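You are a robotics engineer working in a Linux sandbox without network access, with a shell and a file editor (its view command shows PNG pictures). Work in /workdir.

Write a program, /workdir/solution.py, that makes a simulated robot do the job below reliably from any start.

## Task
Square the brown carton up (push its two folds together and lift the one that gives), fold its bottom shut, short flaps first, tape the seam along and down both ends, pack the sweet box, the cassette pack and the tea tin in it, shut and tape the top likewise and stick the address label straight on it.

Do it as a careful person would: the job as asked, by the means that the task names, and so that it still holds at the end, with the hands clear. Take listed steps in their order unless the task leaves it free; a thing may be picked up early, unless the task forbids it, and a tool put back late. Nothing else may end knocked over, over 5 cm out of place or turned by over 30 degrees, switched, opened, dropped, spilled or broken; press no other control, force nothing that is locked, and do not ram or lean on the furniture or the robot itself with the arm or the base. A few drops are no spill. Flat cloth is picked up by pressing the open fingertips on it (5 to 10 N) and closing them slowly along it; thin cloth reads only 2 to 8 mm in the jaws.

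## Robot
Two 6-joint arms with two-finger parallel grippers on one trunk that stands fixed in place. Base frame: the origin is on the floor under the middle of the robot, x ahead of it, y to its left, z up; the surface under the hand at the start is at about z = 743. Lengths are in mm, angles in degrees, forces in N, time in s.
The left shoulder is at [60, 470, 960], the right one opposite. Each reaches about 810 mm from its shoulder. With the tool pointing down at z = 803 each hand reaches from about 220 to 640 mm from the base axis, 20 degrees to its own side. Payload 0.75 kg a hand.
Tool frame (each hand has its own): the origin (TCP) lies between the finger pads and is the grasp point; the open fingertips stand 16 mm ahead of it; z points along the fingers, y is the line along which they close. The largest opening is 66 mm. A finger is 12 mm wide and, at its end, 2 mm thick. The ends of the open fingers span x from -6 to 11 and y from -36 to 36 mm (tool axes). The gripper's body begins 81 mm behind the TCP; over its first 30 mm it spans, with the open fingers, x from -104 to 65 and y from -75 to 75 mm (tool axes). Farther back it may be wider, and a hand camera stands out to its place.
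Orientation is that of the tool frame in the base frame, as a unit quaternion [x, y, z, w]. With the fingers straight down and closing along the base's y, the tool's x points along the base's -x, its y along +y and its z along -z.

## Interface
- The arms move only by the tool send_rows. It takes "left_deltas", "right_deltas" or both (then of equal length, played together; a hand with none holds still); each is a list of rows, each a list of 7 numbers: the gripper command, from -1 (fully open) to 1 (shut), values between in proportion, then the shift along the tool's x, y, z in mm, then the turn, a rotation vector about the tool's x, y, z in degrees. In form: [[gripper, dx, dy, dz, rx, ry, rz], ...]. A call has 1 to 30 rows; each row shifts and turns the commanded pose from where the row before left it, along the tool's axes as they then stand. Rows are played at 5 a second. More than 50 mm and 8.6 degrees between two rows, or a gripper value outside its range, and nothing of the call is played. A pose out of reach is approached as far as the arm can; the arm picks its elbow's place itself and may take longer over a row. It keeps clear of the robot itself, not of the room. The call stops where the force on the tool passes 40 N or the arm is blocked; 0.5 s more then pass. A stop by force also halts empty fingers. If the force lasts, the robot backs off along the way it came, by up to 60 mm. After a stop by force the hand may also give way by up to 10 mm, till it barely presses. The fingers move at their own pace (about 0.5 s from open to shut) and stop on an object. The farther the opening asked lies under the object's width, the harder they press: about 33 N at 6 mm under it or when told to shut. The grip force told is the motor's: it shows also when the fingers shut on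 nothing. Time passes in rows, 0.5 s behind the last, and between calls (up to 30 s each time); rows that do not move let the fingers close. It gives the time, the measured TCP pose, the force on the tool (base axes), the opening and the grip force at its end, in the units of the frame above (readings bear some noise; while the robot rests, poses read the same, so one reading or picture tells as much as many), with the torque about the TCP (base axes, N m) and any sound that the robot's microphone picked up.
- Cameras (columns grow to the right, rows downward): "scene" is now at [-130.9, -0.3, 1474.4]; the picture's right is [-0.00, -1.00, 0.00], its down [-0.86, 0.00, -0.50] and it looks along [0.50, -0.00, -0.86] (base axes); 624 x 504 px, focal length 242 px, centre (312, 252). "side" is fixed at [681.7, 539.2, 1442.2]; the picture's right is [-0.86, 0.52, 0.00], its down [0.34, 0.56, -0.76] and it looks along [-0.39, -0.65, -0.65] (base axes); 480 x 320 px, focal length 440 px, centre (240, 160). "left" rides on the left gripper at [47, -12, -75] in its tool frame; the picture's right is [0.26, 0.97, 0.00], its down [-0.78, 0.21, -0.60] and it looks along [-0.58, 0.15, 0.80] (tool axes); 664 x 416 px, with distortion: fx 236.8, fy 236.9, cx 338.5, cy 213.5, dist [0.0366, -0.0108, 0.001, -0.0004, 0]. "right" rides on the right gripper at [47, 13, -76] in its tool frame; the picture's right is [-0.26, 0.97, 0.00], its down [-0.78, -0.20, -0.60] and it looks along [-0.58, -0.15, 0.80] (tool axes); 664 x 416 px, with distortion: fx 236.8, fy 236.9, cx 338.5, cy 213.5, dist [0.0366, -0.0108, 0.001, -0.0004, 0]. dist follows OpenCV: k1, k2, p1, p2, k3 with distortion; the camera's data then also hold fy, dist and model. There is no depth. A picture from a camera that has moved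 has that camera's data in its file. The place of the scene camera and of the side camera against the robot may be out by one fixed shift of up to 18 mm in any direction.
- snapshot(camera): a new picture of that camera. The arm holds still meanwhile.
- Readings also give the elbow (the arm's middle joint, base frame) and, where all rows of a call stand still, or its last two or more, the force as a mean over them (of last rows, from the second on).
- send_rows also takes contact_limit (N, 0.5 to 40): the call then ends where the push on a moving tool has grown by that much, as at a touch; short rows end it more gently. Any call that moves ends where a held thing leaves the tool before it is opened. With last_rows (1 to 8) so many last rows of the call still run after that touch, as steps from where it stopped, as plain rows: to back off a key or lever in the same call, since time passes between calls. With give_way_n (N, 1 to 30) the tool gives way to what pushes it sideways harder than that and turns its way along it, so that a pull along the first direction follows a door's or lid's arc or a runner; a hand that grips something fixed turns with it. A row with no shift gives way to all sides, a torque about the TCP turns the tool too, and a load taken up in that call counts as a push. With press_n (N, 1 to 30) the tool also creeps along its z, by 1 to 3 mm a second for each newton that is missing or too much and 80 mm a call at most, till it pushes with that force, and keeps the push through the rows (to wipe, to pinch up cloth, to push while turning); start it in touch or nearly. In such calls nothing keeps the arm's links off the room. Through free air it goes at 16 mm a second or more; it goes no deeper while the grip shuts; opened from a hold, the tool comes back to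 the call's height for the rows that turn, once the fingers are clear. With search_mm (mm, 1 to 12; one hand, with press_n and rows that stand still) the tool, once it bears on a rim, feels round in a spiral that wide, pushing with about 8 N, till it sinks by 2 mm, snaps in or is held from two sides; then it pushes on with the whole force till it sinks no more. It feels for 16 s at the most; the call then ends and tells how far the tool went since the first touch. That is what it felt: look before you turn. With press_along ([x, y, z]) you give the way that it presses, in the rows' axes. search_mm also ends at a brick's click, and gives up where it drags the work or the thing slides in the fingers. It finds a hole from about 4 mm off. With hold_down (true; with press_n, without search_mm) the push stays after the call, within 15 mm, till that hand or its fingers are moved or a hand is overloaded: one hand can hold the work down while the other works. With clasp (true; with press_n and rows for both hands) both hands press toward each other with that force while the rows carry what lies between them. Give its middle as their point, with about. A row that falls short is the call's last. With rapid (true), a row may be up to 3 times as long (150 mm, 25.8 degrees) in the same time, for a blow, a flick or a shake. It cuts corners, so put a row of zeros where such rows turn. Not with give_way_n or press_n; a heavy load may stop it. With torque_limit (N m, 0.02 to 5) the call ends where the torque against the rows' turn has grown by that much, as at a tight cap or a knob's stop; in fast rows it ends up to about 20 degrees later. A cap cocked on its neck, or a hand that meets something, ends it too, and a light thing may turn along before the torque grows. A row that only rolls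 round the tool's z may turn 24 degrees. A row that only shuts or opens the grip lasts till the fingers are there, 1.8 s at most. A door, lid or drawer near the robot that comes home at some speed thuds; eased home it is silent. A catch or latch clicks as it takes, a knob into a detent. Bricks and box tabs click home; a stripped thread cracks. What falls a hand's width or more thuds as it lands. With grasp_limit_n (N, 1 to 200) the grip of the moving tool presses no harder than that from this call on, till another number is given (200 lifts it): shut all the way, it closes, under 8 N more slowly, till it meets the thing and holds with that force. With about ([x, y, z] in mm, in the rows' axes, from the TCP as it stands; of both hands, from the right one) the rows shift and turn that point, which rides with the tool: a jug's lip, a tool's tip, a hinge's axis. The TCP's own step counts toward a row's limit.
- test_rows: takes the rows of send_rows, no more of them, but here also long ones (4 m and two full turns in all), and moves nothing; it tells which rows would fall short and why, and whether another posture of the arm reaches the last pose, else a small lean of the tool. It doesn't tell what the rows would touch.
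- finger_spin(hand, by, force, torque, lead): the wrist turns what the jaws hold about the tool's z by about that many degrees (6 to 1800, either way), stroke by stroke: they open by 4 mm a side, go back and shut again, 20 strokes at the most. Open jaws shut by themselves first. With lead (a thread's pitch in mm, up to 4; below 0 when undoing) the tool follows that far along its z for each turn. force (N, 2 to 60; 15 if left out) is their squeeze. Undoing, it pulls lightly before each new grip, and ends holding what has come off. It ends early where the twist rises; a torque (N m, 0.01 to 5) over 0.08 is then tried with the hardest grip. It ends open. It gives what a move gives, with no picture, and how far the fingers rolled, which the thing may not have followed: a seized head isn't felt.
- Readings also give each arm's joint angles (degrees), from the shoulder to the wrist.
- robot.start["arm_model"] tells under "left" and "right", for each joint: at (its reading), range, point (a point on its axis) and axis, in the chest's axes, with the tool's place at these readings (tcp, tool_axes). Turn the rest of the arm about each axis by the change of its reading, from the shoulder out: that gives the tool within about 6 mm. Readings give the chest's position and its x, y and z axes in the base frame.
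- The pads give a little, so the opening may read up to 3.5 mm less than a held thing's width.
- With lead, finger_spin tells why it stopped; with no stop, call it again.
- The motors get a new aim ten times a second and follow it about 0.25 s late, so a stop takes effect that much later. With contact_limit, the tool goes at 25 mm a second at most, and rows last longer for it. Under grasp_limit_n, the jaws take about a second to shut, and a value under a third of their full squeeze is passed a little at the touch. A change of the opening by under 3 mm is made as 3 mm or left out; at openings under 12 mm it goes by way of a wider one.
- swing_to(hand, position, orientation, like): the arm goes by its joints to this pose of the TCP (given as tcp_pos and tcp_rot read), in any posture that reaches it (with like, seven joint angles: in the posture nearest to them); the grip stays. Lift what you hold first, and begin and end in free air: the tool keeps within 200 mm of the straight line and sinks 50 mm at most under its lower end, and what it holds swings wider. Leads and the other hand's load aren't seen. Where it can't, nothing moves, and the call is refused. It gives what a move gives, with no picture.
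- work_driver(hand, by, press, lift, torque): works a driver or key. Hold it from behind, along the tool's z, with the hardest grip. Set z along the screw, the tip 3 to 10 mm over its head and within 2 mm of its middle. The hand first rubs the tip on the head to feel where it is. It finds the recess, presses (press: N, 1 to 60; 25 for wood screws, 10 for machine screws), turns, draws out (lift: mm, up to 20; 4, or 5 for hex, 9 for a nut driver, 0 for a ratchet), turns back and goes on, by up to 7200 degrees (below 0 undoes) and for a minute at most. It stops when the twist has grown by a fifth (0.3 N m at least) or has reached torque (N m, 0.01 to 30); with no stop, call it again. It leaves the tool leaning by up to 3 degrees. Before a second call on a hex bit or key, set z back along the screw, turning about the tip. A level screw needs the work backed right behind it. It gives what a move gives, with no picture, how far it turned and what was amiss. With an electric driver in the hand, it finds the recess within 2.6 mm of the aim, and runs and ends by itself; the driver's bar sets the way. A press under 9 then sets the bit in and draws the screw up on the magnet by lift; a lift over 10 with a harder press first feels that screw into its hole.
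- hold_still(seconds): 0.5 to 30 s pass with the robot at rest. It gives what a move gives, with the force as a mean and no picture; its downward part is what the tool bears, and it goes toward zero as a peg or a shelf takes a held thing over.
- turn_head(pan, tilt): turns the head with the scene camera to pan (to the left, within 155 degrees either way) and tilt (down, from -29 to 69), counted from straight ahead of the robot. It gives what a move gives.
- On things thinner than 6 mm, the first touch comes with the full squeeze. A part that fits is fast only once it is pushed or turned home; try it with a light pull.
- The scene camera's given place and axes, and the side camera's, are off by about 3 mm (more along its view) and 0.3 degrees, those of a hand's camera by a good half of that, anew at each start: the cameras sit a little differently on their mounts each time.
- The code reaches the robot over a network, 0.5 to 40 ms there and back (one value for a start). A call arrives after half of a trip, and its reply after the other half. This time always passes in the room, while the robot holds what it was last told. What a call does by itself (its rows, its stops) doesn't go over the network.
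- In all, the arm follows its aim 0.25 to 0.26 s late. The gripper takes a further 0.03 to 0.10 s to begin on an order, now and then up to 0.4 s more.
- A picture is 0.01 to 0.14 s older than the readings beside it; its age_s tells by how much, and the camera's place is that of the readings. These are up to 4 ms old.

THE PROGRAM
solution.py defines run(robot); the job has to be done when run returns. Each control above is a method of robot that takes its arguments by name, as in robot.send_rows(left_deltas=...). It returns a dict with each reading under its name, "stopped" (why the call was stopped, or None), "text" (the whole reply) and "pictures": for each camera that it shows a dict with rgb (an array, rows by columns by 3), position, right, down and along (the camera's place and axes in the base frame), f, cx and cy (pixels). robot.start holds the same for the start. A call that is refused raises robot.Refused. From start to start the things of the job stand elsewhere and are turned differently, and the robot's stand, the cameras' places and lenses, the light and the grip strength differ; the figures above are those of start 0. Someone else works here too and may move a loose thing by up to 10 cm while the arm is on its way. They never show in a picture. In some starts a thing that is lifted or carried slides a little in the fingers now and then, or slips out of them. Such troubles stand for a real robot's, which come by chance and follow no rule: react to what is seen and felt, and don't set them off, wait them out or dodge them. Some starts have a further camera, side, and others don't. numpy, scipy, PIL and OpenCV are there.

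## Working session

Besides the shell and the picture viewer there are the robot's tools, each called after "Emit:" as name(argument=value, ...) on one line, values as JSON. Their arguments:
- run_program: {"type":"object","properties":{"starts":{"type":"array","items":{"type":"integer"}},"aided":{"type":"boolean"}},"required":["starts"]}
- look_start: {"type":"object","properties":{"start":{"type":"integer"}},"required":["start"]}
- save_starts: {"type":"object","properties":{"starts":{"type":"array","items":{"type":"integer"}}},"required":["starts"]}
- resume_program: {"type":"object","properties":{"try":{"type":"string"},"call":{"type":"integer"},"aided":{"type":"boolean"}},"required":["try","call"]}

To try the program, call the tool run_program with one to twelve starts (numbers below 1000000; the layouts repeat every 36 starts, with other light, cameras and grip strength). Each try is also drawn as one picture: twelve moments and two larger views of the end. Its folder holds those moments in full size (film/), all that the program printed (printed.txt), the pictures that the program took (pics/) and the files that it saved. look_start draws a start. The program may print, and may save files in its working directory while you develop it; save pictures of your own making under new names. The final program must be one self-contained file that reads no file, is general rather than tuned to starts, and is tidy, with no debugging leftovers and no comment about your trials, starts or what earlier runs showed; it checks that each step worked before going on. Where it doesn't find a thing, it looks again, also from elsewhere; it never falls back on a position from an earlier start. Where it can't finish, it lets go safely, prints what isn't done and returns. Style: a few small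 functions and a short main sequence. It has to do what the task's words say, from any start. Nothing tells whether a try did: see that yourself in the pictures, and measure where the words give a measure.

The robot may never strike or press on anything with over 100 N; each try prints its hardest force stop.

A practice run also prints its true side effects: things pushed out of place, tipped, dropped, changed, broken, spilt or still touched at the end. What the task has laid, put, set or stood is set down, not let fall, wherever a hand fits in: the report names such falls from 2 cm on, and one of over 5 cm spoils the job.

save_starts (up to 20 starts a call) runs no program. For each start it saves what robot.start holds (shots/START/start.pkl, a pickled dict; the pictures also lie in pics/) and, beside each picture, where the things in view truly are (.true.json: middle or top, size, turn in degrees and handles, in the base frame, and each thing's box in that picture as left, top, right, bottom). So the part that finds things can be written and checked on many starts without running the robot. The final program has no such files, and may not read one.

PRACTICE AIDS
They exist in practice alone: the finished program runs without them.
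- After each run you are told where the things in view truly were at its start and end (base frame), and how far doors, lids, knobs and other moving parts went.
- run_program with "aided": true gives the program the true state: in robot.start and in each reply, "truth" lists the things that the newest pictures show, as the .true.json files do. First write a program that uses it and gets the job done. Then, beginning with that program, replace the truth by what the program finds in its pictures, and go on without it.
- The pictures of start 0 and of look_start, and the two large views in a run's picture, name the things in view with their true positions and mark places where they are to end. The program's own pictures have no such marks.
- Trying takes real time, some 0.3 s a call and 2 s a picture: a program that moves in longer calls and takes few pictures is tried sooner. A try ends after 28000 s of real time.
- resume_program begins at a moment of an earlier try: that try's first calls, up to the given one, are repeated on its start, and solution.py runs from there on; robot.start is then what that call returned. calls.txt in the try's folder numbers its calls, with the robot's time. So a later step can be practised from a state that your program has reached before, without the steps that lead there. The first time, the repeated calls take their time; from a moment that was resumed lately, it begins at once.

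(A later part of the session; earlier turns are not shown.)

```bash
cd /workdir; cat src/p1_math.py src/p2_shapes.py
```

```text
"""Make up a flat carton, pack it, tape it and label it with a two-armed robot (mm, degrees, N)."""
import itertools
from collections import namedtuple

import cv2
import numpy as np
from scipy.spatial.transform import Rotation

# ---------------------------------------------------------------- geometry

X, Y, UP = np.eye(3)
ZERO = np.zeros(3)
CORNERS = np.array(list(itertools.product((-1.0, 1.0), repeat=3)))


class Failed(Exception):
    """A step did not work."""


def norm(v):
    return np.linalg.norm(v, axis=-1)


def unit(v):
    return np.asarray(v, float) / norm(v)


def sin(angle):
    return np.sin(np.radians(angle))


def cos(angle):
    return np.cos(np.radians(angle))


def acos(value):
    return np.degrees(np.arccos(np.clip(value, -1, 1)))


def heading(v):
    return np.degrees(np.arctan2(v[1], v[0]))


def wrap(angle, period=360):
    return (angle + period / 2) % period - period / 2


def rot(vector):
    """The rotation matrix of a rotation vector, or those of a list of them."""
    vector = np.radians(np.asarray(vector, float))
    return cv2.Rodrigues(vector)[0] if vector.ndim == 1 else Rotation.from_rotvec(vector).as_matrix()


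def rotvec(R):
    return np.degrees(Rotation.from_matrix(R[:3, :3]).as_rotvec())


def pose(p=ZERO, R=np.eye(3)):
    T = np.zeros(max(np.shape(p)[:-1], R.shape[:-2]) + (4, 4))
    T[..., :3, :3], T[..., :3, 3], T[..., 3, 3] = R, p, 1
    return T


def turn(vector, about=ZERO):
    """The turn by a rotation vector about a point."""
    R = rot(vector)
    return pose(about - R @ about, R)


def inv(T):
    return np.linalg.inv(T)


def apply(T, points):
    points = np.asarray(points, float)
    return points @ T[..., :3, :3].swapaxes(-1, -2) + (T[..., :3, 3] if points.ndim == 1 else T[..., None, :3, 3])


def axes(z, x):
    """The orientation with this z axis whose x axis is nearest to the given one."""
    z = unit(z)
    y = unit(np.cross(z, x))
    return np.column_stack([np.cross(y, z), y, z])


def between(A, B, shares):
    return pose(A[:3, 3] + np.outer(shares, (B - A)[:3, 3]), A[:3, :3] @ rot(np.outer(shares, rotvec(inv(A) @ B))))


def steps(A, B, length, angle):
    """How many steps of this length and angle lead from one pose to the other."""
    turned = acos((np.sum(A[:3, :3] * B[:3, :3]) - 1) / 2)
    return int(max(norm((A - B)[:3, 3]) / length, turned / angle)) + 1


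def shares(count):
    return np.arange(1, count + 1) / count


# ---------------------------------------------------------------- the arms' build

SIDE = {"left": 1, "right": -1}
SHOULDER = {hand: np.array([60, 470.0 * side, 960]) for hand, side in SIDE.items()}
UPPER_ARM, FOREARM, HAND, ELBOW_BEND = 305.94, 300.0, 199.8, 11.31
TOOL_AXES = axes(X, -UP)
LOWEST, HIGHEST = np.array([[-100, -95, 28, -166, -99, -166], [120, 65, 168, 166, 120, 166]])


def links(hand, q):
    """The poses of the upper arm, the forearm, the wrist and the tool, for a posture or a list of them."""
    q = (np.asarray(q) * [-SIDE[hand], 1, 1, -SIDE[hand], 1, -SIDE[hand]]).T[..., None]
    waist = rot(UP * q[0])
    upper = pose(SHOULDER[hand], waist @ rot(Y * (q[1] + ELBOW_BEND - 90)))
    fore = pose(apply(upper, X * UPPER_ARM), waist @ rot(Y * (q[1] + q[2] - 90)) @ rot(X * q[3]))
    wrist = fore @ pose(X * FOREARM, rot(Y * q[4]))
    return upper, fore, wrist, wrist @ pose(X * HAND, rot(X * q[5]) @ TOOL_AXES)


def forward(hand, q):
    return links(hand, q)[3]


def inverse(hand, poses, bend=1):
    """The postures along a list of poses, with the wrist bent down (1) or up (-1)."""
    wrist = poses[:, :3, 3] - HAND * poses[:, :3, 2] - SHOULDER[hand]
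    d, waist = np.minimum(norm(wrist), UPPER_ARM + FOREARM), heading(wrist.T)
    lift = acos(wrist[:, 2] / norm(wrist)) - acos((UPPER_ARM**2 + d * d - FOREARM**2) / (2 * UPPER_ARM * d))
    elbow = 180 - acos((UPPER_ARM**2 + FOREARM**2 - d * d) / (2 * UPPER_ARM * FOREARM))
    fore = rot(np.outer(waist, UP)) @ rot(np.outer(lift + elbow - 90, Y))
    M = np.moveaxis(fore.swapaxes(1, 2) @ poses[:, :3, :3] @ TOOL_AXES.T, 0, 2)
    roll, spin = (np.unwrap(heading(bend * np.array(v)), period=360) for v in ((-M[2, 0], M[1, 0]), (M[0, 2], M[0, 1])))
    short = (norm(wrist) - d) / 2
    q = [waist, lift - ELBOW_BEND, elbow + ELBOW_BEND - short, roll, bend * acos(M[0, 0]), spin]
    return np.column_stack(q) * [-SIDE[hand], 1, 1, -SIDE[hand], 1, -SIDE[hand]]


def shifted(hand, q, shift):
    """The posture that shifts the tool with the wrist's joints left as they are."""
    q, goal = np.array(q, float), forward(hand, q)[:3, 3] + shift
    for _ in range(5):
        now, *nudged = forward(hand, q + np.eye(4, 6, -1))[:, :3, 3]
        J = np.array(nudged) - now
        q[:3] += np.linalg.solve(J @ J.T + 0.5 * np.eye(3), J @ (goal - now))
    return np.clip(q, LOWEST, HIGHEST)


def joint_torques(hand, q, force, point):
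    """The torques (N m) with which a point of the tool pushes with this force."""
    upper, fore, wrist, tool = links(hand, q)
    mirror = -SIDE[hand]
    ways = [mirror * UP, upper[:3, 1], upper[:3, 1], mirror * fore[:3, 0], wrist[:3, 1], mirror * wrist[:3, 0]]
    levers = apply(tool, point) - np.array([upper, upper, fore, wrist, wrist, wrist])[:, :3, 3]
    return np.cross(ways, levers) @ force / 1000


# ---------------------------------------------------------------- shapes

Part = namedtuple("Part", "T half edges")   # a block's pose, its half sizes, the lines that show on it
EDGE_ENDS = [(i, j) for i in range(8) for j in range(i) if bin(i ^ j).count("1") == 1]
NO_EDGES = np.zeros((0, 2, 3))


def block(T, low, high):
    low, high = np.array(low, float), np.array(high, float)
    half = np.abs(high - low) / 2
    return Part(T @ pose((low + high) / 2), half, (CORNERS * half)[EDGE_ENDS])


def drum(T, centre, radius, low, high, rims=(1,)):
    angles = np.linspace(0, 360, 17 if radius > 20 else 11)
    ring = np.column_stack([cos(angles), sin(angles), 0 * angles]) * radius / cos(0.42 * angles[1])
    edges = np.concatenate([np.stack([ring[:-1], ring[1:]], 1) + UP * rim * (high - low) / 2 for rim in rims])
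    return Part(T @ pose([*centre, (low + high) / 2]), np.array([0.72 * radius] * 2 + [(high - low) / 2]), edges)


def balls(radius, *points):
    return np.array([[*point, radius] for point in points], float)


GRIPPER = [((-38, -75, -111), (38, 75, -72)), ((-104, -28, -125), (-38, 28, -75)), ((38, -28, -105), (65, 28, -68))]
LINK_BALLS = [balls(55, (200, 0, 20), (300, 0, 20)), balls(42, *np.outer(range(60, 301, 60), X)),
              balls(38, X * 40, X * 70),
              np.vstack([balls(21, *itertools.product((-19, 19), (-56, -19, 19, 56), [-91])),
                         balls(28, (-80, 0, -100), (-55, 0, -100)), balls(18, (48, 0, -86)),
                         *[balls(0, *itertools.product(*zip(*box))) for box in GRIPPER]])]
PLATE = block(pose(), (-310, -630, 770), (175, 630, 833.5))
TRUNK = [PLATE, block(pose(), (-280, -70, 830), (-80, 70, 1550)),
         *[block(pose(place), (-70, -70, -130), (70, 70, 20)) for place in SHOULDER.values()]]


def finger_points(width, side):
    """The corners of a finger in the tool frame."""
    sections = [(16, -6, 7, 2.5), (-38, -12, 22, 25), (-66, -14, 22, 26)]
    return np.array([[x, side * (width / 2 + y), z] for z, a, b, t in sections for x in (a, b) for y in (0, t)])


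def arm_balls(hand, q, width, held):
    """The middles and radii of balls that fill an arm and what it holds, for a list of postures."""
    fingers = [balls(r, (2, side * (width / 2 + y), z)) for side in (1, -1)
               for y, z, r in ((1, 12, 4), (6, -10, 9), (12, -35, 15), (13, -58, 17))]
    sets = [*LINK_BALLS[:3], np.vstack([LINK_BALLS[3], *fingers, held])]
    return np.concatenate([apply(T, s[:, :3]) for T, s in zip(links(hand, q), sets)], 1), np.vstack(sets)[:, 3]


def arm_parts(hand, q):
    upper, fore, wrist, tool = links(hand, q)
    return [block(upper, (-30, -45, -40), (335, 45, 85)), block(fore, (-30, -42, -42), (325, 42, 42)),
            block(wrist, (0, -35, -35), (90, 35, 35)), *[block(tool, *box) for box in GRIPPER]]


def distance(points, parts):
    """How far each point is from the nearest of the parts; below 0 inside of one."""
    nearest = np.full(points.shape[:-1], 999.0)
    for part in parts:
        out = np.abs(apply(inv(part.T), points)) - part.half
        nearest = np.minimum(nearest, norm(np.maximum(out, 0)) + np.minimum(out.max(-1), 0))
    return nearest


CARD = 3.5                          # the carton's board
LENGTH, WIDTH, FLAP = 220, 150, 75.5
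END, FLANK, LID = LENGTH / 2 + CARD, WIDTH / 2 + CARD, 54.7     # from its middle to its outer faces


def carton_walls(T, square):
    """Each wall's frame (x along it, y into the carton, z to the upper flaps), half length and half height."""
    corner = T @ pose((-LENGTH / 2 - WIDTH / 2 * cos(square), -WIDTH / 2 * sin(square), 0))
    for length, height, bend in [(LENGTH, 53, square), (WIDTH, 49, 180 - square)] * 2:
        yield corner @ pose((length / 2, -CARD / 2, 0)), length / 2, height
        corner = corner @ pose(X * length, rot(UP * bend))


def carton_parts(T, square, upper, lower):
    parts = []
    for i, (wall, length, height) in enumerate(carton_walls(T, square)):
        parts.append(block(wall, (-length, -CARD / 2, -height), (length, CARD / 2, height)))
        for way, angle in ((1, upper[i]), (-1, lower[i])):
            hinge, half = wall @ pose(UP * way * height, rot(-X * way * angle)), length - (1, 4)[i % 2]
            parts.append(block(hinge, (-half, -CARD / 2, 0), (half, CARD / 2, way * FLAP)))
    return parts
```

```bash
cd /workdir; cat src/p4_arms.py; cat dev/shim.py dev/t_state.py; cat mk2 last
```

```text
# ---------------------------------------------------------------- moving the arms

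LAG = np.array([0.1, 0.95, 0.42, 0.2, 0.22, 0.2])    # how far each joint trails its command by friction
GIVE = np.array([0.39, 0.36, 0.2, 0.9, 0.25, 2.5])   # how far each gives way per N m
MARGIN = 25                                          # kept round the arms on free ways

# A pose of the tool, the force with which one of its points is to push, and the jaws' opening.
Aim = namedtuple("Aim", "T force point width", defaults=(ZERO, ZERO, None))
# What a hand holds, in the tool frame: balls that fill it, its weight and middle, the side that stays up.
Load = namedtuple("Load", "balls weight middle top")
NO_LOAD = Load(np.zeros((0, 4)), 0, ZERO, ZERO)


class Slipped(Failed):
    """What a hand held has left it."""


def aims(path):
    return [aim if isinstance(aim, Aim) else Aim(aim) for aim in path]


class Arm:
    """An arm: where it is meant to be, and what its soft joints have to be told for that."""

    def __init__(self, hand, state, reading):
        self.hand, self.state, self.bias, self.load = hand, state, np.zeros(6), NO_LOAD
        self.width = reading[hand + "_width"]
        self.read(reading)
        self.restart()

    def read(self, reading):
        self.joints = np.delete(np.array(reading[self.hand + "_joint angles"], float), 2)
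        self.opening = reading[self.hand + "_width"]
        self.told = pose(reading[self.hand + "_tcp_pos"], Rotation.from_quat(reading[self.hand + "_tcp_rot"]).as_matrix())

    def restart(self):
        """Take the place that the arm has reached as its command."""
        self.meant, self.sent, self.sent_pose = self.joints, self.joints, self.told
        self.way, self.force = np.zeros(6), ZERO

    @property
    def q(self):
        return self.meant + self.state[self.hand]

    @property
    def aim(self):
        return forward(self.hand, self.q)

    @property
    def tool(self):
        """Where the tool truly is."""
        return forward(self.hand, self.joints + self.state[self.hand])

    def balls(self, postures, width=None):
        return arm_balls(self.hand, postures, self.opening if width is None else width, self.load.balls)

    def command(self, q, force=ZERO, point=ZERO):
        """The joint command that takes the arm on to this posture, pushing with this force."""
        self.way = np.clip(self.way + (q - self.q) * 10, -1, 1)
        self.meant, self.force = q - self.state[self.hand], force
        torque = joint_torques(self.hand, q, force, point)
        torque += joint_torques(self.hand, q, UP * self.load.weight, self.load.middle)
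        return np.clip(self.meant + LAG * self.way + self.bias + GIVE * torque, LOWEST - 4, HIGHEST + 4)

    def line(self, aim, count):
        """Commands and openings for a straight way in so many steps."""
        postures = inverse(self.hand, between(self.aim, aim.T, shares(count)), np.sign(self.q[4]))
        if leeway(postures) < -8 or np.abs(postures[0] - self.q).max() > 170:
            raise Failed(f"the {self.hand} arm does not reach")
        forces = self.force + np.outer(shares(count), aim.force - self.force)
        self.width = self.width if aim.width is None else aim.width
        return [(self.command(q, force, aim.point), self.width) for q, force in zip(postures, forces)]

    def rows_needed(self, sent):
        return max(steps(self.sent_pose, forward(self.hand, sent), 44, 7.4), int(np.abs(sent - self.sent).max() / 12) + 1)

    def rows(self, sent, width, count):
        rows = []
        for T in forward(self.hand, self.sent + np.outer(shares(count), sent - self.sent)):
            step, self.sent_pose = inv(self.sent_pose) @ T, T
            rows.append([float(v) for v in (np.clip(1 - width / 33, -1, 1), *step[:3, 3], *rotvec(step))])
        self.sent = sent
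        return rows


def leeway(postures):
    """How near the joints come to their ends."""
    return min((postures - LOWEST).min(), (HIGHEST - postures).min())


def dense(path):
    poses = [aim.T for aim in aims(path)]
    return np.concatenate([[poses[0]], *[between(A, B, shares(steps(A, B, 40, 15))) for A, B in zip(poses, poses[1:])]])


class Arms:
    """Both arms, with straight moves and free ways round what obstacles() lists."""

    def __init__(self, robot, state, obstacles):
        self.robot, self.obstacles, self.heard = robot, obstacles, ""
        self.arm = {hand: Arm(hand, state, robot.start) for hand in SIDE}

    def __getitem__(self, hand):
        return self.arm[hand]

    def take(self, reading):
        self.heard += " ".join(line for line in reading["text"].split("\n") if "heard" in line)
        for arm in self.arm.values():
            arm.read(reading)
        trouble = reading["stopped"] or next((key for key in reading if "out of reach" in key), None)
        if trouble:
            for arm in self.arm.values():
                arm.restart()
            raise (Slipped if "left the tool" in trouble else Failed)(trouble)

    def play(self, commands):
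        rows = {hand: [] for hand in commands}
        for moment in zip(*commands.values()):
            count = max(self[hand].rows_needed(sent) for hand, (sent, _) in zip(commands, moment))
            for hand, (sent, width) in zip(commands, moment):
                rows[hand] += self[hand].rows(sent, width, count)
        for i in range(0, min(map(len, rows.values())), 30):
            self.take(self.robot.send_rows(**{hand + "_deltas": r[i:i + 30] for hand, r in rows.items()}))

    def move(self, step=30, **paths):
        """Move one hand or both in straight lines, by so many millimetres a row."""
        commands = {hand: [] for hand in paths}
        for moment in zip(*map(aims, paths.values())):
            count = max(steps(self[hand].aim, aim.T, step, 2 + step / 6) for hand, aim in zip(paths, moment))
            for hand, aim in zip(paths, moment):
                commands[hand] += self[hand].line(aim, count)
        self.play(commands)

    def grip(self, hand, width):
        self[hand].width = width
        self.play({hand: [(self[hand].sent, width)] * 2})
        return self[hand].opening

    def wait(self, seconds):
        self.take(self.robot.hold_still(seconds=seconds))

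    def learn(self, *hands):
        """In free air: make up from now on for what the joints fall short by."""
        for hand in hands:
            self[hand].bias += 0.8 * np.clip(self[hand].meant - self[hand].joints, -1.5, 1.5)

    def room(self, hand, postures, parts, width=None, other=True):
        """For each posture and ball of an arm, the distance to the parts and to the other arm."""
        middles, radii = self[hand].balls(postures, width)
        room = distance(middles, parts)
        if other:
            arm = self["left" if hand == "right" else "right"]
            places, sizes = arm.balls([arm.q])
            room = np.minimum(room, (norm(middles[:, :, None] - places[0]) - sizes).min(2))
        return room - radii, middles

    def rate(self, hand, path, parts, width=66):
        """How well an arm can follow a path (below 0: not at all), and the posture to begin in."""
        ratings = []
        for bend in (1, -1):
            postures = inverse(hand, dense(path), bend)
            rating = min(leeway(postures), 12)
            if rating > 0:
                swing = np.abs(np.diff(postures[:, 3], prepend=postures[0, 3])).max()
                room = self.room(hand, postures, parts, width, other=False)[0].min()
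                rating = min(rating, (room - 5) / 2, (90 - swing) / 5)
            ratings.append((rating - np.abs(postures[:, 3]).max() / 100, postures[0]))
        return max(ratings, key=lambda pair: pair[0])

    def choose(self, hand, path_of, options, but=(), width=66):
        """The option with the best path, earlier ones being liked better, and the posture to begin in."""
        parts, best = self.obstacles("table", *but), (-3, None, None)
        for i, option in enumerate(options):
            if best[0] < 11 - 6 * i / len(options):
                rating, q = self.rate(hand, path_of(option), parts, width)
                best = max(best, (min(rating, 12 - 6 * i / len(options)), option, q), key=lambda entry: entry[0])
        if best[2] is None:
            raise Failed(f"the {hand} hand has no room or does not reach")
        return best[1:]

    def route(self, hand, goal, but):
        """Postures through which an arm gets to the goal without touching anything."""
        arm, parts, random = self[hand], self.obstacles(*but), np.random.default_rng(0)
        end_room, end_places = self.room(hand, np.array([arm.q, goal]), parts)

        def clear(a, b, margin):
            postures = np.linspace(a, b, int(np.abs((b - a) * [1, 1, 1, 0.5, 0.6, 0.4]).max() / 2.5) + 2)
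            room, places = self.room(hand, postures, parts)
            needed = np.where(norm(places[:, None] - end_places) < 130, end_room - 4, margin).min(1)
            tops = forward(hand, postures)[:, 2, :3] @ arm.load.top
            return (room >= np.minimum(needed, margin)).all() and tops.min() > -0.25

        if clear(arm.q, goal, MARGIN):
            return [goal]
        for margin in (MARGIN, MARGIN / 3):
            shifts = [UP * 70, UP * 150, UP * 250, *random.normal((-40, 0, 130), 90, (8, 3))]
            outs, ins = ([end, *[q for q in (shifted(hand, end, s) for s in shifts) if clear(end, q, margin)]]
                         for end in (arm.q, goal))
            ways = [[a, b] for a in outs for b in ins]
            for _ in range(150):
                a, b = random.choice(outs), random.choice(ins)
                ways.append([a, np.clip(random.normal((a + b) / 2 - [0, 20, 0, 0, 0, 0], 25), LOWEST, HIGHEST), b])
            for way in sorted(ways, key=lambda way: norm(np.diff([arm.q, *way, goal], axis=0)).sum()):
                if all(clear(a, b, margin) for a, b in zip(way, way[1:])):
                    return [*way, goal]
        raise Failed(f"the {hand} arm finds no free way")

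    def swing(self, hand, goals, step=40):
        """Move an arm by its joints. Rows cannot steer a nearly straight wrist, so swing_to takes over there."""
        arm, postures = self[hand], []
        for a, b in zip([arm.q, *goals], goals):
            postures += list(a + np.outer(shares(int(np.abs((b - a) * [10, 10, 8, 4, 6, 4]).max() / step) + 1), b - a))
        for straight, stretch in itertools.groupby(postures, lambda q: abs(q[4]) < 20):
            commands = [(arm.command(q), arm.width) for q in stretch]
            if straight and abs(commands[-1][0][3] - arm.joints[3]) > 4:
                arm.sent = commands[-1][0]
                arm.sent_pose = T = forward(hand, arm.sent)
                self.take(self.robot.swing_to(hand=hand, position=T[:3, 3].tolist(), like=np.insert(arm.sent, 2, 0).tolist(),
                                              orientation=Rotation.from_matrix(T[:3, :3]).as_quat().tolist()))
            else:
                self.play({hand: commands})

    def travel(self, hand, goal, width=None, but=()):
        """Take an arm to a posture by a free way."""
        arm = self[hand]
        self.swing(hand, self.route(hand, goal, but), 25 if arm.load.weight else 40)
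        self.learn(hand)
        if width is not None and width != arm.width:
            self.grip(hand, width)


# ---- dev only
import builtins, pickle, time, traceback
np.set_printoptions(precision=1, suppress=True, linewidth=190)
OUT=open('out.txt','w')
def print(*a,**k): builtins.print(*a,**k,file=OUT,flush=True)
class Rec:
    def __init__(s,r): s.r=r; s.start=r.start; s.Refused=r.Refused; s.T={}; s.n=0; s.last=r.start; s.pics=[]; s.note(r.start)
    def note(s,rep):
        for t in rep.get('truth') or []: s.T[t['name'].replace('brown carton ','')]=t
        for l in rep['text'].split('\n'):
            if 'heard' in l or 'out of reach' in l or 'clear' in l: print('   !',s.n,l[:160])
        if rep['stopped']: print('   !!',s.n,rep['stopped'][:200])
        if 'left_width' in rep: s.last=rep
    def __getattr__(s,k):
        def f(**kw):
            s.n+=1
            old=s.last; rep=getattr(s.r,k)(**kw); s.note(rep)
            if k=='swing_to' and s.n>2: j=kw['hand']+'_joint angles'; print('   swing_to',kw['hand'],np.round(old[j]),np.round(kw['like']),np.array(rep[j])-kw['like'],round(rep['t']-old['t'],1))
            return rep
        return f
OFF={'left':np.array([0,.16,-.35,-.92,1.54,-.23]),'right':np.array([-1.09,-.32,-.42,2.72,1.89,-.04])}
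ROLLER=np.array([141,-51,29.]); TZ=743
def snap(*c):
    for k in c: R.snapshot(camera=k)
def boxT():
    T=R.T; l,r=np.array(T['left wall']['centre']),np.array(T['right wall']['centre']); return pose((l+r)/2,rot(UP*heading(r-l)))
def on(n): t=R.T[n]; return pose([*t['centre'][:2],TZ],rot(UP*t['yaw']))
END_='bottom'
def flaps(): return [round(R.T.get(f'{k} {END_} flap',{'now':0})['now']) for k in('front','right','back','left')]
def obstacles(*but):
    P={'table':[block(pose(),(-1000,-2000,0),(2000,2000,TZ))],'trunk':TRUNK,'carton':carton_parts(boxT(),90,flaps(),[0]*4),'leaflet':[block(pose((680,20,TZ))@turn(Y*36),(0,-230,0),(40,230,330))]}
    for n in('sweet box','cassette pack','tea tin','label feeder','red tape gun'):
        if n in R.T: s=np.array(R.T[n]['size']); P[n]=[block(on(n),s*[-.5,-.5,0],s*[.5,.5,1])]
    return [p for n in P if n not in but for p in P[n]]
def F(h): return np.round(R.last[h+'_wrist_force'])
def sf(tag=''): B=boxT(); print(' ',tag,R.n,B[:3,3],round(heading(B[:3,0])),R.T['brown carton']['tilt'],'sq',R.T['left wall']['now'],flaps(),F('left'),F('right'),*[(A[h].tool-A[h].aim)[:3,3] for h in SIDE])
def gunin():
    t=R.T['red tape gun']; c,h=apply(inv(A['right'].tool),[t['centre'],t['handles'][0]]); x=unit((c-h)*[1,0,1]); G=np.column_stack([x,-Y,np.cross(x,-Y)])
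    y=np.degrees(np.arcsin(-(c-h)[1]/94.6))-10.7; return pose(c,G@rot(UP*y))@pose(-UP*29),y
def rs(tag,pic=True):
    if pic: snap('scene')
    G,y=gunin(); Q=inv(boxT())@A['right'].tool@G; B=boxT()
    print(tag,R.n,'roller',(apply(Q,ROLLER)-UP*LID).round(),'yield',round(y),'beta',round(heading((-Q[2,0],Q[0,0]))),'side',round(90-acos(Q[1,0])),'tilt',R.T['red tape gun']['tilt'],'grip',inv(G)[:3,3].round(),round(heading((G[2,0],G[0,0]))),F('right'),A['right'].opening,flaps()[::2])
def run(robot):
    global R,A
    R=Rec(robot); A=Arms(R,OFF,obstacles)
    for h in SIDE:
        if robot.start[h+'_grip_force']>5: A[h].width=0
        A.take(R.swing_to(hand=h,position=R.last[h+'_tcp_pos'],orientation=R.last[h+'_tcp_rot'],like=R.last[h+'_joint angles']))
    t0=time.process_time()
    try: main()
    except Exception: print(traceback.format_exc()[-300:]); snap('side')
    print('cpu',time.process_time()-t0)
#!/bin/sh
cd /workdir; cat src/p1_math.py dev/dog.py src/p2_shapes.py src/p4_arms.py dev/shim.py dev/t_state.py "$@" > solution.py; python3 -m py_compile solution.py; date
#!/bin/bash
# last [cols scale] : print out.txt of the newest run, montage of its pictures
cd /workdir; R=$(ls -dt runs/* | head -1); echo $R; cat $R/out.txt | tr -d "'" | tr -s ' '; cat $R/printed.txt | tail -15
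python3 dev/mont.py v/a.png ${1:-3} ${2:-0.8} $(ls $R/pics/*.png | grep -v "${SKIP:-/000_}" | tail -n +${3:-1} | head -${4:-12})
```

```bash
cd /workdir; cat dev/e_tape1.py; echo -----; cat dev/e_2.py; echo ----; cat runs/049_start11/out.txt | tr -s ' ' | cut -c1-170; echo; cat runs/050_start11/out.txt | tr -s ' '| cut -c1-170; cat runs/049_start11/calls.txt | tail -32 | cut -c1-100
```

```text
TIP=np.array([9,0,16.])
def main():
    snap('scene','side'); G=gunin()[0]; B=boxT(); r=A['right']
    r.load=Load(np.zeros((0,4)),5,apply(G,(20,0,29)),G[:3,2]); r.bias[:]=[.1,-1.3,-.1,.1,-.1,-.1]
    def side(s,v,z,f=0,az=-50,lean=48,w=None): return Aim(B@pose((s,v,LID+z),rot(UP*az)@axes((sin(lean),0,-cos(lean)),-X))@pose(-TIP),-UP*f,TIP,w)
    def at(s,z,a,beta,tw=0,N=0):
        n=np.array([-sin(a),0,cos(a)]); t=np.array([-cos(a),0,-sin(a)])
        return Aim(B@pose((s,0,LID+z)+n*13,rot(-t*4)@axes(-Y,(sin(beta),0,-cos(beta)))@rot(X*.5*tw))@pose(-ROLLER)@turn(-UP*tw,inv(G)[:3,3])@inv(G),B[:3,:3]@(.35*t-n)*N,apply(G,ROLLER))
    A.move(10,left=[side(-70,0,10,0,0,40),side(-60,0,10),side(-60,0,0),side(-60,0,0,12)]); B=boxT()
    A.move(15,right=[at(135,-55,-90,12)]); A.learn('right'); rs('near')
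    def go(step,*L): A.move(step,right=[at(*l) for l in L]); rs(L[-1],0); print('       e',(inv(B)@r.tool-inv(B)@r.aim)[:3,3],'tq',np.round(np.array(R.last['right_torque'])@B[:3,1],2))
    go(5,(END,-55,-90,12),(END,-55,-90,12,5,3))
    for z,b in((-40,14),(-25,16),(-10,18),(0,20)): go(4,(END,z,-90,b,5,3))
    go(4,(END,0,-45,22,5,4)); go(4,(END,-1,0,24,4,5)); go(6,(80,-1,0,24,3,5)); go(6,(30,-1,0,22,2,5))
    A.move(12,left=[side(-60,0,8),side(-45,58,8,0,-55,52,0),side(-45,58,0,0,-55,52),side(-45,58,0,14,-55,52)]); rs('moved'); snap('side')
    go(6,(-40,0,0,22,1,5)); go(6,(-100,0,0,24,1,5)); snap('side')
    for l in((0,25,1,5),(30,35,0,6),(60,48,-2,6),(90,58,-4,5)): go(4,(-END,0,*l))
    go(5,(-END,-20,90,62,-6,5)); go(5,(-END,-55,90,62,-6,5))
    snap('side'); go(5,(-END,-55,90,42,-6,5)); go(10,(-END-30,-50,90,42),(-END-30,80,90,20),(0,100,0,0),(150,100,0,0))
    A.move(15,left=[side(-45,58,0,0,-55,52),side(-100,100,80,0,-55,52,66)]); snap('side','left','scene'); sf()
-----
TIP=np.array([9,0,16.])
def main():
    snap('scene','side'); G=gunin()[0]; B=boxT(); r=A['right']
    r.load=Load(np.zeros((0,4)),5,apply(G,(20,0,29)),G[:3,2]); r.bias[:]=[.1,-1.3,-.1,.1,-.1,-.1]
    def side(s,v,z,f=0,az=-50,lean=48,w=None): return Aim(B@pose((s,v,LID+z),rot(UP*az)@axes((sin(lean),0,-cos(lean)),-X))@pose(-TIP),-UP*f,TIP,w)
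    def at(s,z,a,beta,tw=0,N=0):
        n=np.array([-sin(a),0,cos(a)]); t=np.array([-cos(a),0,-sin(a)])
        return Aim(B@pose((s,0,LID+z)+n*13,rot(-t*4)@axes(-Y,(sin(beta),0,-cos(beta)))@rot(X*.5*tw))@pose(-ROLLER)@turn(-UP*tw,inv(G)[:3,3])@inv(G),B[:3,:3]@(.35*t-n)*N,apply(G,ROLLER))
    A.move(10,left=[side(-70,0,10,0,0,40),side(-60,0,10),side(-60,0,0),side(-60,0,0,12)]); B=boxT()
    A.move(15,right=[at(135,-55,-90,12)]); A.learn('right'); rs('near')
    def go(step,*L): A.move(step,right=[at(*l) for l in L]); rs(L[-1],0); print('       e',(inv(B)@r.tool-inv(B)@r.aim)[:3,3],'tq',np.round(np.array(R.last['right_torque'])@B[:3,1],2))
    go(5,(END,-55,-90,12),(END,-55,-90,12,9,4))
    for z,b in((-40,14),(-25,16),(-10,18),(0,20)): go(4,(END,z,-90,b,9,4))
    go(4,(END,0,-45,22,7,4),(END,-1,0,24,5,5)); go(6,(80,-1,0,24,3,6),(30,-1,0,22,2,6))
    A.move(12,left=[side(-60,0,8),side(-45,58,8,0,-55,52,0),side(-45,58,0,0,-55,52),side(-45,58,0,14,-55,52)])
    go(8,(-100,0,0,30,1,6))
    for l in((20,38,0,7),(45,48,-1,8),(70,58,-4,8),(90,64,-8,7)): go(4,(-END,0,*l))
    go(4,(-END,-15,90,64,-10,7)); go(4,(-END,-30,90,64,-14,8)); go(4,(-END,-45,90,70,-10,9)); go(4,(-END,-60,90,76,-8,12))
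    snap('side'); go(5,(-END,-55,90,42,-6,5)); go(10,(-END-30,-50,90,42),(-END-30,40,90,30))
    A.travel('right',np.array([0,-10,100,0,60,-60.]),but=['red tape gun'])
    A.move(15,left=[side(-45,58,0,0,-55,52),side(-100,100,80,0,-55,52,66),side(-190,0,60,0,0,65)]); snap('side','left','scene'); sf()
----
near 7 roller [146. -0. -57.] yield -1 beta 11 side -1 tilt 90 grip [-70. -22. 19.] 40 [ 6. 5. -2.] 21.8 [90, 90]
(113.5, -55, -90, 12, 5, 3) 8 roller [125. 2. -56.] yield 3 beta 12 side 0 tilt 90 grip [-70. -21. 19.] 39 [ 3. -2. -8.] 22.5 [90, 90]
 e [-0.2 -0.8 -0.3] tq -0.9
(113.5, -40, -90, 14, 5, 3) 9 roller [127. 2. -40.] yield 4 beta 14 side 0 tilt 91 grip [-70. -21. 19.] 39 [ 4. -1. -8.] 22.5 [90, 90]
 e [ 0.6 -1.4 1.1] tq -0.55
 ! 10 heard: rip
(113.5, -25, -90, 16, 5, 3) 10 roller [125. 2. -23.] yield 3 beta 16 side 0 tilt 91 grip [-70. -21. 19.] 39 [ 3. -2. -8.] 22.5 [90, 90]
 e [ 0.3 -2.1 3.2] tq -0.59
(113.5, -10, -90, 18, 5, 3) 11 roller [125. 2. -8.] yield 3 beta 17 side 0 tilt 91 grip [-71. -22. 19.] 39 [ 4. -2. -7.] 22.5 [90, 90]
 e [-0.3 -1.5 3.3] tq -0.5
(113.5, 0, -90, 20, 5, 3) 12 roller [119. 5. 5.] yield 3 beta 19 side 1 tilt 92 grip [-71. -21. 19.] 39 [ 2. -1. -6.] 22.5 [90, 90]
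 e [-2.5 -1.3 7.1] tq -0.27
(113.5, 0, -45, 22, 5, 4) 13 roller [116. 3. 10.] yield 3 beta 21 side 3 tilt 94 grip [-70. -22. 19.] 39 [8. 3. 1.] 22.5 [90, 90]
 e [-3.3 -1.6 1.7] tq -0.4
 ! 14 heard: rip
(113.5, -1, 0, 24, 4, 5) 14 roller [114. -1. 8.] yield 3 beta 24 side 4 tilt 94 grip [-71. -21. 19.] 39 [7. 4. 1.] 22.5 [90, 90]
 e [ 1.1 -1.7 -1.8] tq -0.4
 ! 15 heard: rip
(80, -1, 0, 24, 3, 5) 15 roller [80. 3. 14.] yield 3 beta 25 side 5 tilt 95 grip [-70. -22. 18.] 39 [4. 4. 2.] 22.5 [90, 90]
 e [-3.8 -2. 1.1] tq -0.17
 ! 16 heard: rip, rip
(30, -1, 0, 22, 2, 5) 16 roller [30. 1. 13.] yield 2 beta 23 side 5 tilt 94 grip [-69. -22. 18.] 39 [ 1. 1. -2.] 22.4 [90, 90]
 e [-3. -1.6 0.1] tq -0.08
moved 18 roller [30. 1. 13.] yield 2 beta 23 side 5 tilt 94 grip [-70. -23. 18.] 39 [ 0. 1. -1.] 22.4 [90, 90]
 ! 20 heard: rip, rip
(-40, 0, 0, 22, 1, 5) 20 roller [-49. -5. 13.] yield -1 beta 20 side 3 tilt 93 grip [-68. -24. 19.] 41 [ 1. -6. -4.] 21.8 [90, 90]
 e [-3.6 -2.3 -0.3] tq 0.04
 ! 21 heard: rip, rip
(-100, 0, 0, 24, 1, 5) 21 roller [-109. -7. 13.] yield -1 beta 22 side 3 tilt 93 grip [-67. -24. 19.] 41 [ 0. -6. -3.] 21.8 [90, 90]
 e [-2.9 -2.9 -1.7] tq -0.04
(-113.5, 0, 0, 25, 1, 5) 23 roller [-131. -10. 6.] yield -1 beta 21 side 2 tilt 92 grip [-67. -24. 19.] 41 [-0. -6. -7.] 21.8 [90, 90]
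 e [-5.5 -2.1 -6.8] tq 0.29
(-113.5, 0, 30, 35, 0, 6) 24 roller [-126. -12. 1.] yield -2 beta 33 side 1 tilt 91 grip [-68. -24. 18.] 42 [ 0. -7. -7.] 21.8 [90, 90]
 e [-0.1 -1.2 -8.8] tq 0.39
(-113.5, 0, 60, 48, -2, 6) 25 roller [-128. -11. -2.] yield -4 beta 46 side 1 tilt 90 grip [-69. -23. 18.] 42 [ 1. -6. -5.] 22.3 [90, 90]
 e [ 2.9 -0.2 -4.7] tq 0.71
(-113.5, 0, 90, 58, -4, 5) 26 roller [-129. -11. -7.] yield -8 beta 54 side 0 tilt 89 grip [-69. -24. 17.] 43 [ 1. -8. -6.] 23.1 [90, 90]
 e [5.2 1.3 0.9] tq 0.76
(-113.5, -20, 90, 62, -6, 5) 27 roller [-128. -10. -27.] yield -8 beta 59 side 1 tilt 88 grip [-69. -23. 17.] 42 [-2. 2. -3.] 23.7 [90, 90]
 e [ 3.6 1.1 -0.3] tq 0.88
(-113.5, -55, 90, 62, -6, 5) 28 roller [-128. -10. -60.] yield -8 beta 60 side 1 tilt 88 grip [-69. -23. 17.] 42 [-3. 2. -2.] 23.7 [90, 90]
 e [ 2.8 0.8 -0.2] tq 0.64
 ! 30 heard: snap
(-113.5, -55, 90, 42, -6, 5) 30 roller [-129. -20. -62.] yield -10 beta 40 side -3 tilt 88 grip [-68. -23. 17.] 44 [-3. 9. -4.] 23.8 [90, 90]
 e [ 4.4 1.4 -5.7] tq 0.49
^^^^^^^^^^^^^^^
 File "solution.py", line 375, in move
 commands[hand] += self[hand].line(aim, count)
 ~~~~~~~~~~~~~~~^^^^^^^^^^^^
 File "solution.py", line 313, in line
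 raise Failed(f"the {self.hand} arm does not reach")
<run_path>.Failed: the right arm does not reach

cpu 0.23655967000000006

near 7 roller [146. -0. -57.] yield -1 beta 11 side -1 tilt 90 grip [-69. -21. 19.] 40 [ 6. 4. -1.] 21.8 [90, 90]
(113.5, -55, -90, 12, 9, 4) 8 roller [126. 5. -54.] yield 7 beta 12 side 1 tilt 90 grip [-70. -21. 19.] 39 [ 2. -4. -8.] 23.9 [90, 90]
 e [-0.9 0.1 2.4] tq -1.12
 ! 9 heard: rip
(113.5, -40, -90, 14, 9, 4) 9 roller [125. 4. -40.] yield 7 beta 13 side 1 tilt 90 grip [-71. -21. 20.] 39 [ 6. -2. -7.] 23.9 [90, 90]
 e [ 1.1 -2.3 2.2] tq -0.82
 ! 10 heard: rip
(113.5, -25, -90, 16, 9, 4) 10 roller [125. 5. -24.] yield 7 beta 15 side 1 tilt 90 grip [-71. -22. 19.] 38 [ 5. -2. -8.] 23.9 [90, 90]
 e [ 0.8 -2. 3.3] tq -0.82
 ! 11 heard: rip
(113.5, -10, -90, 18, 9, 4) 11 roller [124. 4. -9.] yield 7 beta 17 side 1 tilt 90 grip [-71. -22. 19.] 39 [ 4. -3. -8.] 23.9 [90, 90]
 e [ 0.4 -2.2 3.5] tq -0.79
(113.5, 0, -90, 20, 9, 4) 12 roller [122. 7. 5.] yield 7 beta 19 side 1 tilt 91 grip [-71. -22. 19.] 38 [ 4. -2. -6.] 23.9 [90, 90]
 e [-2.2 -1.6 7.2] tq -0.57
(113.5, -1, 0, 24, 5, 5) 13 roller [121. 3. 5.] yield 6 beta 26 side 5 tilt 93 grip [-72. -21. 18.] 38 [6. 3. 0.] 23.5 [90, 90]
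 e [ 0.6 -0.8 -6. ] tq -0.2
 ! 14 heard: rip, rip
(30, -1, 0, 22, 2, 6) 14 roller [41. 1. 13.] yield 6 beta 26 side 5 tilt 92 grip [-70. -23. 18.] 39 [ 0. -1. -3.] 23.4 [90, 90]
 e [-4.1 -2.3 -2. ] tq -0.08
 ! 16 heard: rip
(-100, 0, 0, 30, 1, 6) 16 roller [-97. -11. 12.] yield 4 beta 32 side 2 tilt 90 grip [-69. -24. 18.] 41 [ 1. -5. -3.] 23.0 [90, 90]
 e [-4.6 -2.6 -5.2] tq 0.0
 ! 17 heard: snap
(-113.5, 0, 20, 38, 0, 7) 17 roller [-108. -7. 12.] yield 4 beta 42 side 4 tilt 90 grip [-69. -24. 17.] 39 [ 1. -6. -3.] 22.8 [90, 90]
 e [-0.4 -1.4 -7.8] tq -0.05
 ! 18 heard: rip
(-113.5, 0, 45, 48, -1, 8) 18 roller [-108. -7. 11.] yield 2 beta 52 side 4 tilt 88 grip [-69. -23. 16.] 39 [ 1. -7. -3.] 22.5 [90, 90]
 e [ 5.3 0.5 -7.9] tq 0.03
(-113.5, 0, 70, 58, -4, 8) 19 roller [-105. -7. 11.] yield -1 beta 62 side 3 tilt 88 grip [-71. -23. 16.] 40 [ 2. -8. -4.] 21.8 [90, 90]
 e [11.4 3. -4.9] tq 0.2
(-113.5, 0, 90, 64, -8, 7) 20 roller [-100. -5. 17.] yield -2 beta 70 side 3 tilt 86 grip [-73. -22. 16.] 40 [ 3. -7. -5.] 21.8 [90, 90]
 e [12.7 4. -1.9] tq 0.55
(-113.5, -15, 90, 64, -10, 7) 21 roller [-97. -3. 12.] yield -2 beta 73 side 4 tilt 85 grip [-72. -22. 15.] 39 [-0. 1. -1.] 21.8 [90, 90]
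 e [12.8 3.8 -0.8] tq 0.19
(-113.5, -30, 90, 64, -14, 8) 22 roller [-90. -1. 12.] yield -2 beta 77 side 4 tilt 83 grip [-72. -22. 16.] 40 [-1. 1. -1.] 21.8 [90, 90]
 e [13.8 3.4 0.1] tq -0.01
 ! 23 heard: rip
(-113.5, -45, 90, 70, -10, 9) 23 roller [-90. -1. 12.] yield 4 beta 86 side 4 tilt 84 grip [-71. -20. 15.] 40 [ 2. -6. 1.] 22.7 [90, 90]
 e [16.7 6.1 2.7] tq -0.51
(-113.5, -60, 90, 76, -8, 12) 24 roller [-89. -7. 12.] yield 8 beta 95 side 2 tilt 76 grip [-71. -21. 16.] 42 [ 3. -5. 5.] 24.4 [90, 90]
 e [22.2 8. 2.6] tq -0.99
(-113.5, -55, 90, 42, -6, 5) 26 roller [-58. -16. 12.] yield 11 beta 64 side -1 tilt 69 grip [-71. -23. 17.] 46 [-1. 7. 2.] 25.8 [90, 90]
 e [11.1 2.1 8.1] tq -0.78
 ! 27 heard: snap
(-143.5, 40, 90, 30) 27 roller [-179. -52. 38.] yield -8 beta 24 side -10 tilt 82 grip [-71. -25. 15.] 52 [-0. 2. -8.] 22.5 [90, 90]
 e [-1.7 -2.6 0.6] tq 0.23
 34 [380.5 -77.5 872. ] -31 90 sq 87.4 [90, 90, 90, 90] [ 0. 4. -1.] [ 6. 0. -2.] [ -0.5 2.2 -11.5] [-2.5 -0.8 5.6]
cpu 0.29295142
113 191.8 s snapshot
114 192.6 s swing_to
115 193.4 s swing_to
116 193.4 s snapshot
117 193.5 s snapshot
118 198.3 s send_rows
119 199.9 s send_rows
120 199.9 s snapshot
121 201.9 s send_rows
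122 203.4 s send_rows
123 204.8 s send_rows
124 206.1 s send_rows
125 207.3 s send_rows
126 208.8 s send_rows
127 210.4 s send_rows
128 212.2 s send_rows
129 214.3 s send_rows
130 216.8 s send_rows
131 216.9 s snapshot
132 216.9 s snapshot
133 219.9 s send_rows
134 222.8 s send_rows
135 222.9 s snapshot
136 224.4 s send_rows
137 227.2 s send_rows
138 230.5 s send_rows
139 233.3 s send_rows
140 235.2 s send_rows
141 237.2 s send_rows
142 237.2 s snapshot
143 240.8 s send_rows
144 240.8 s snapshot
```

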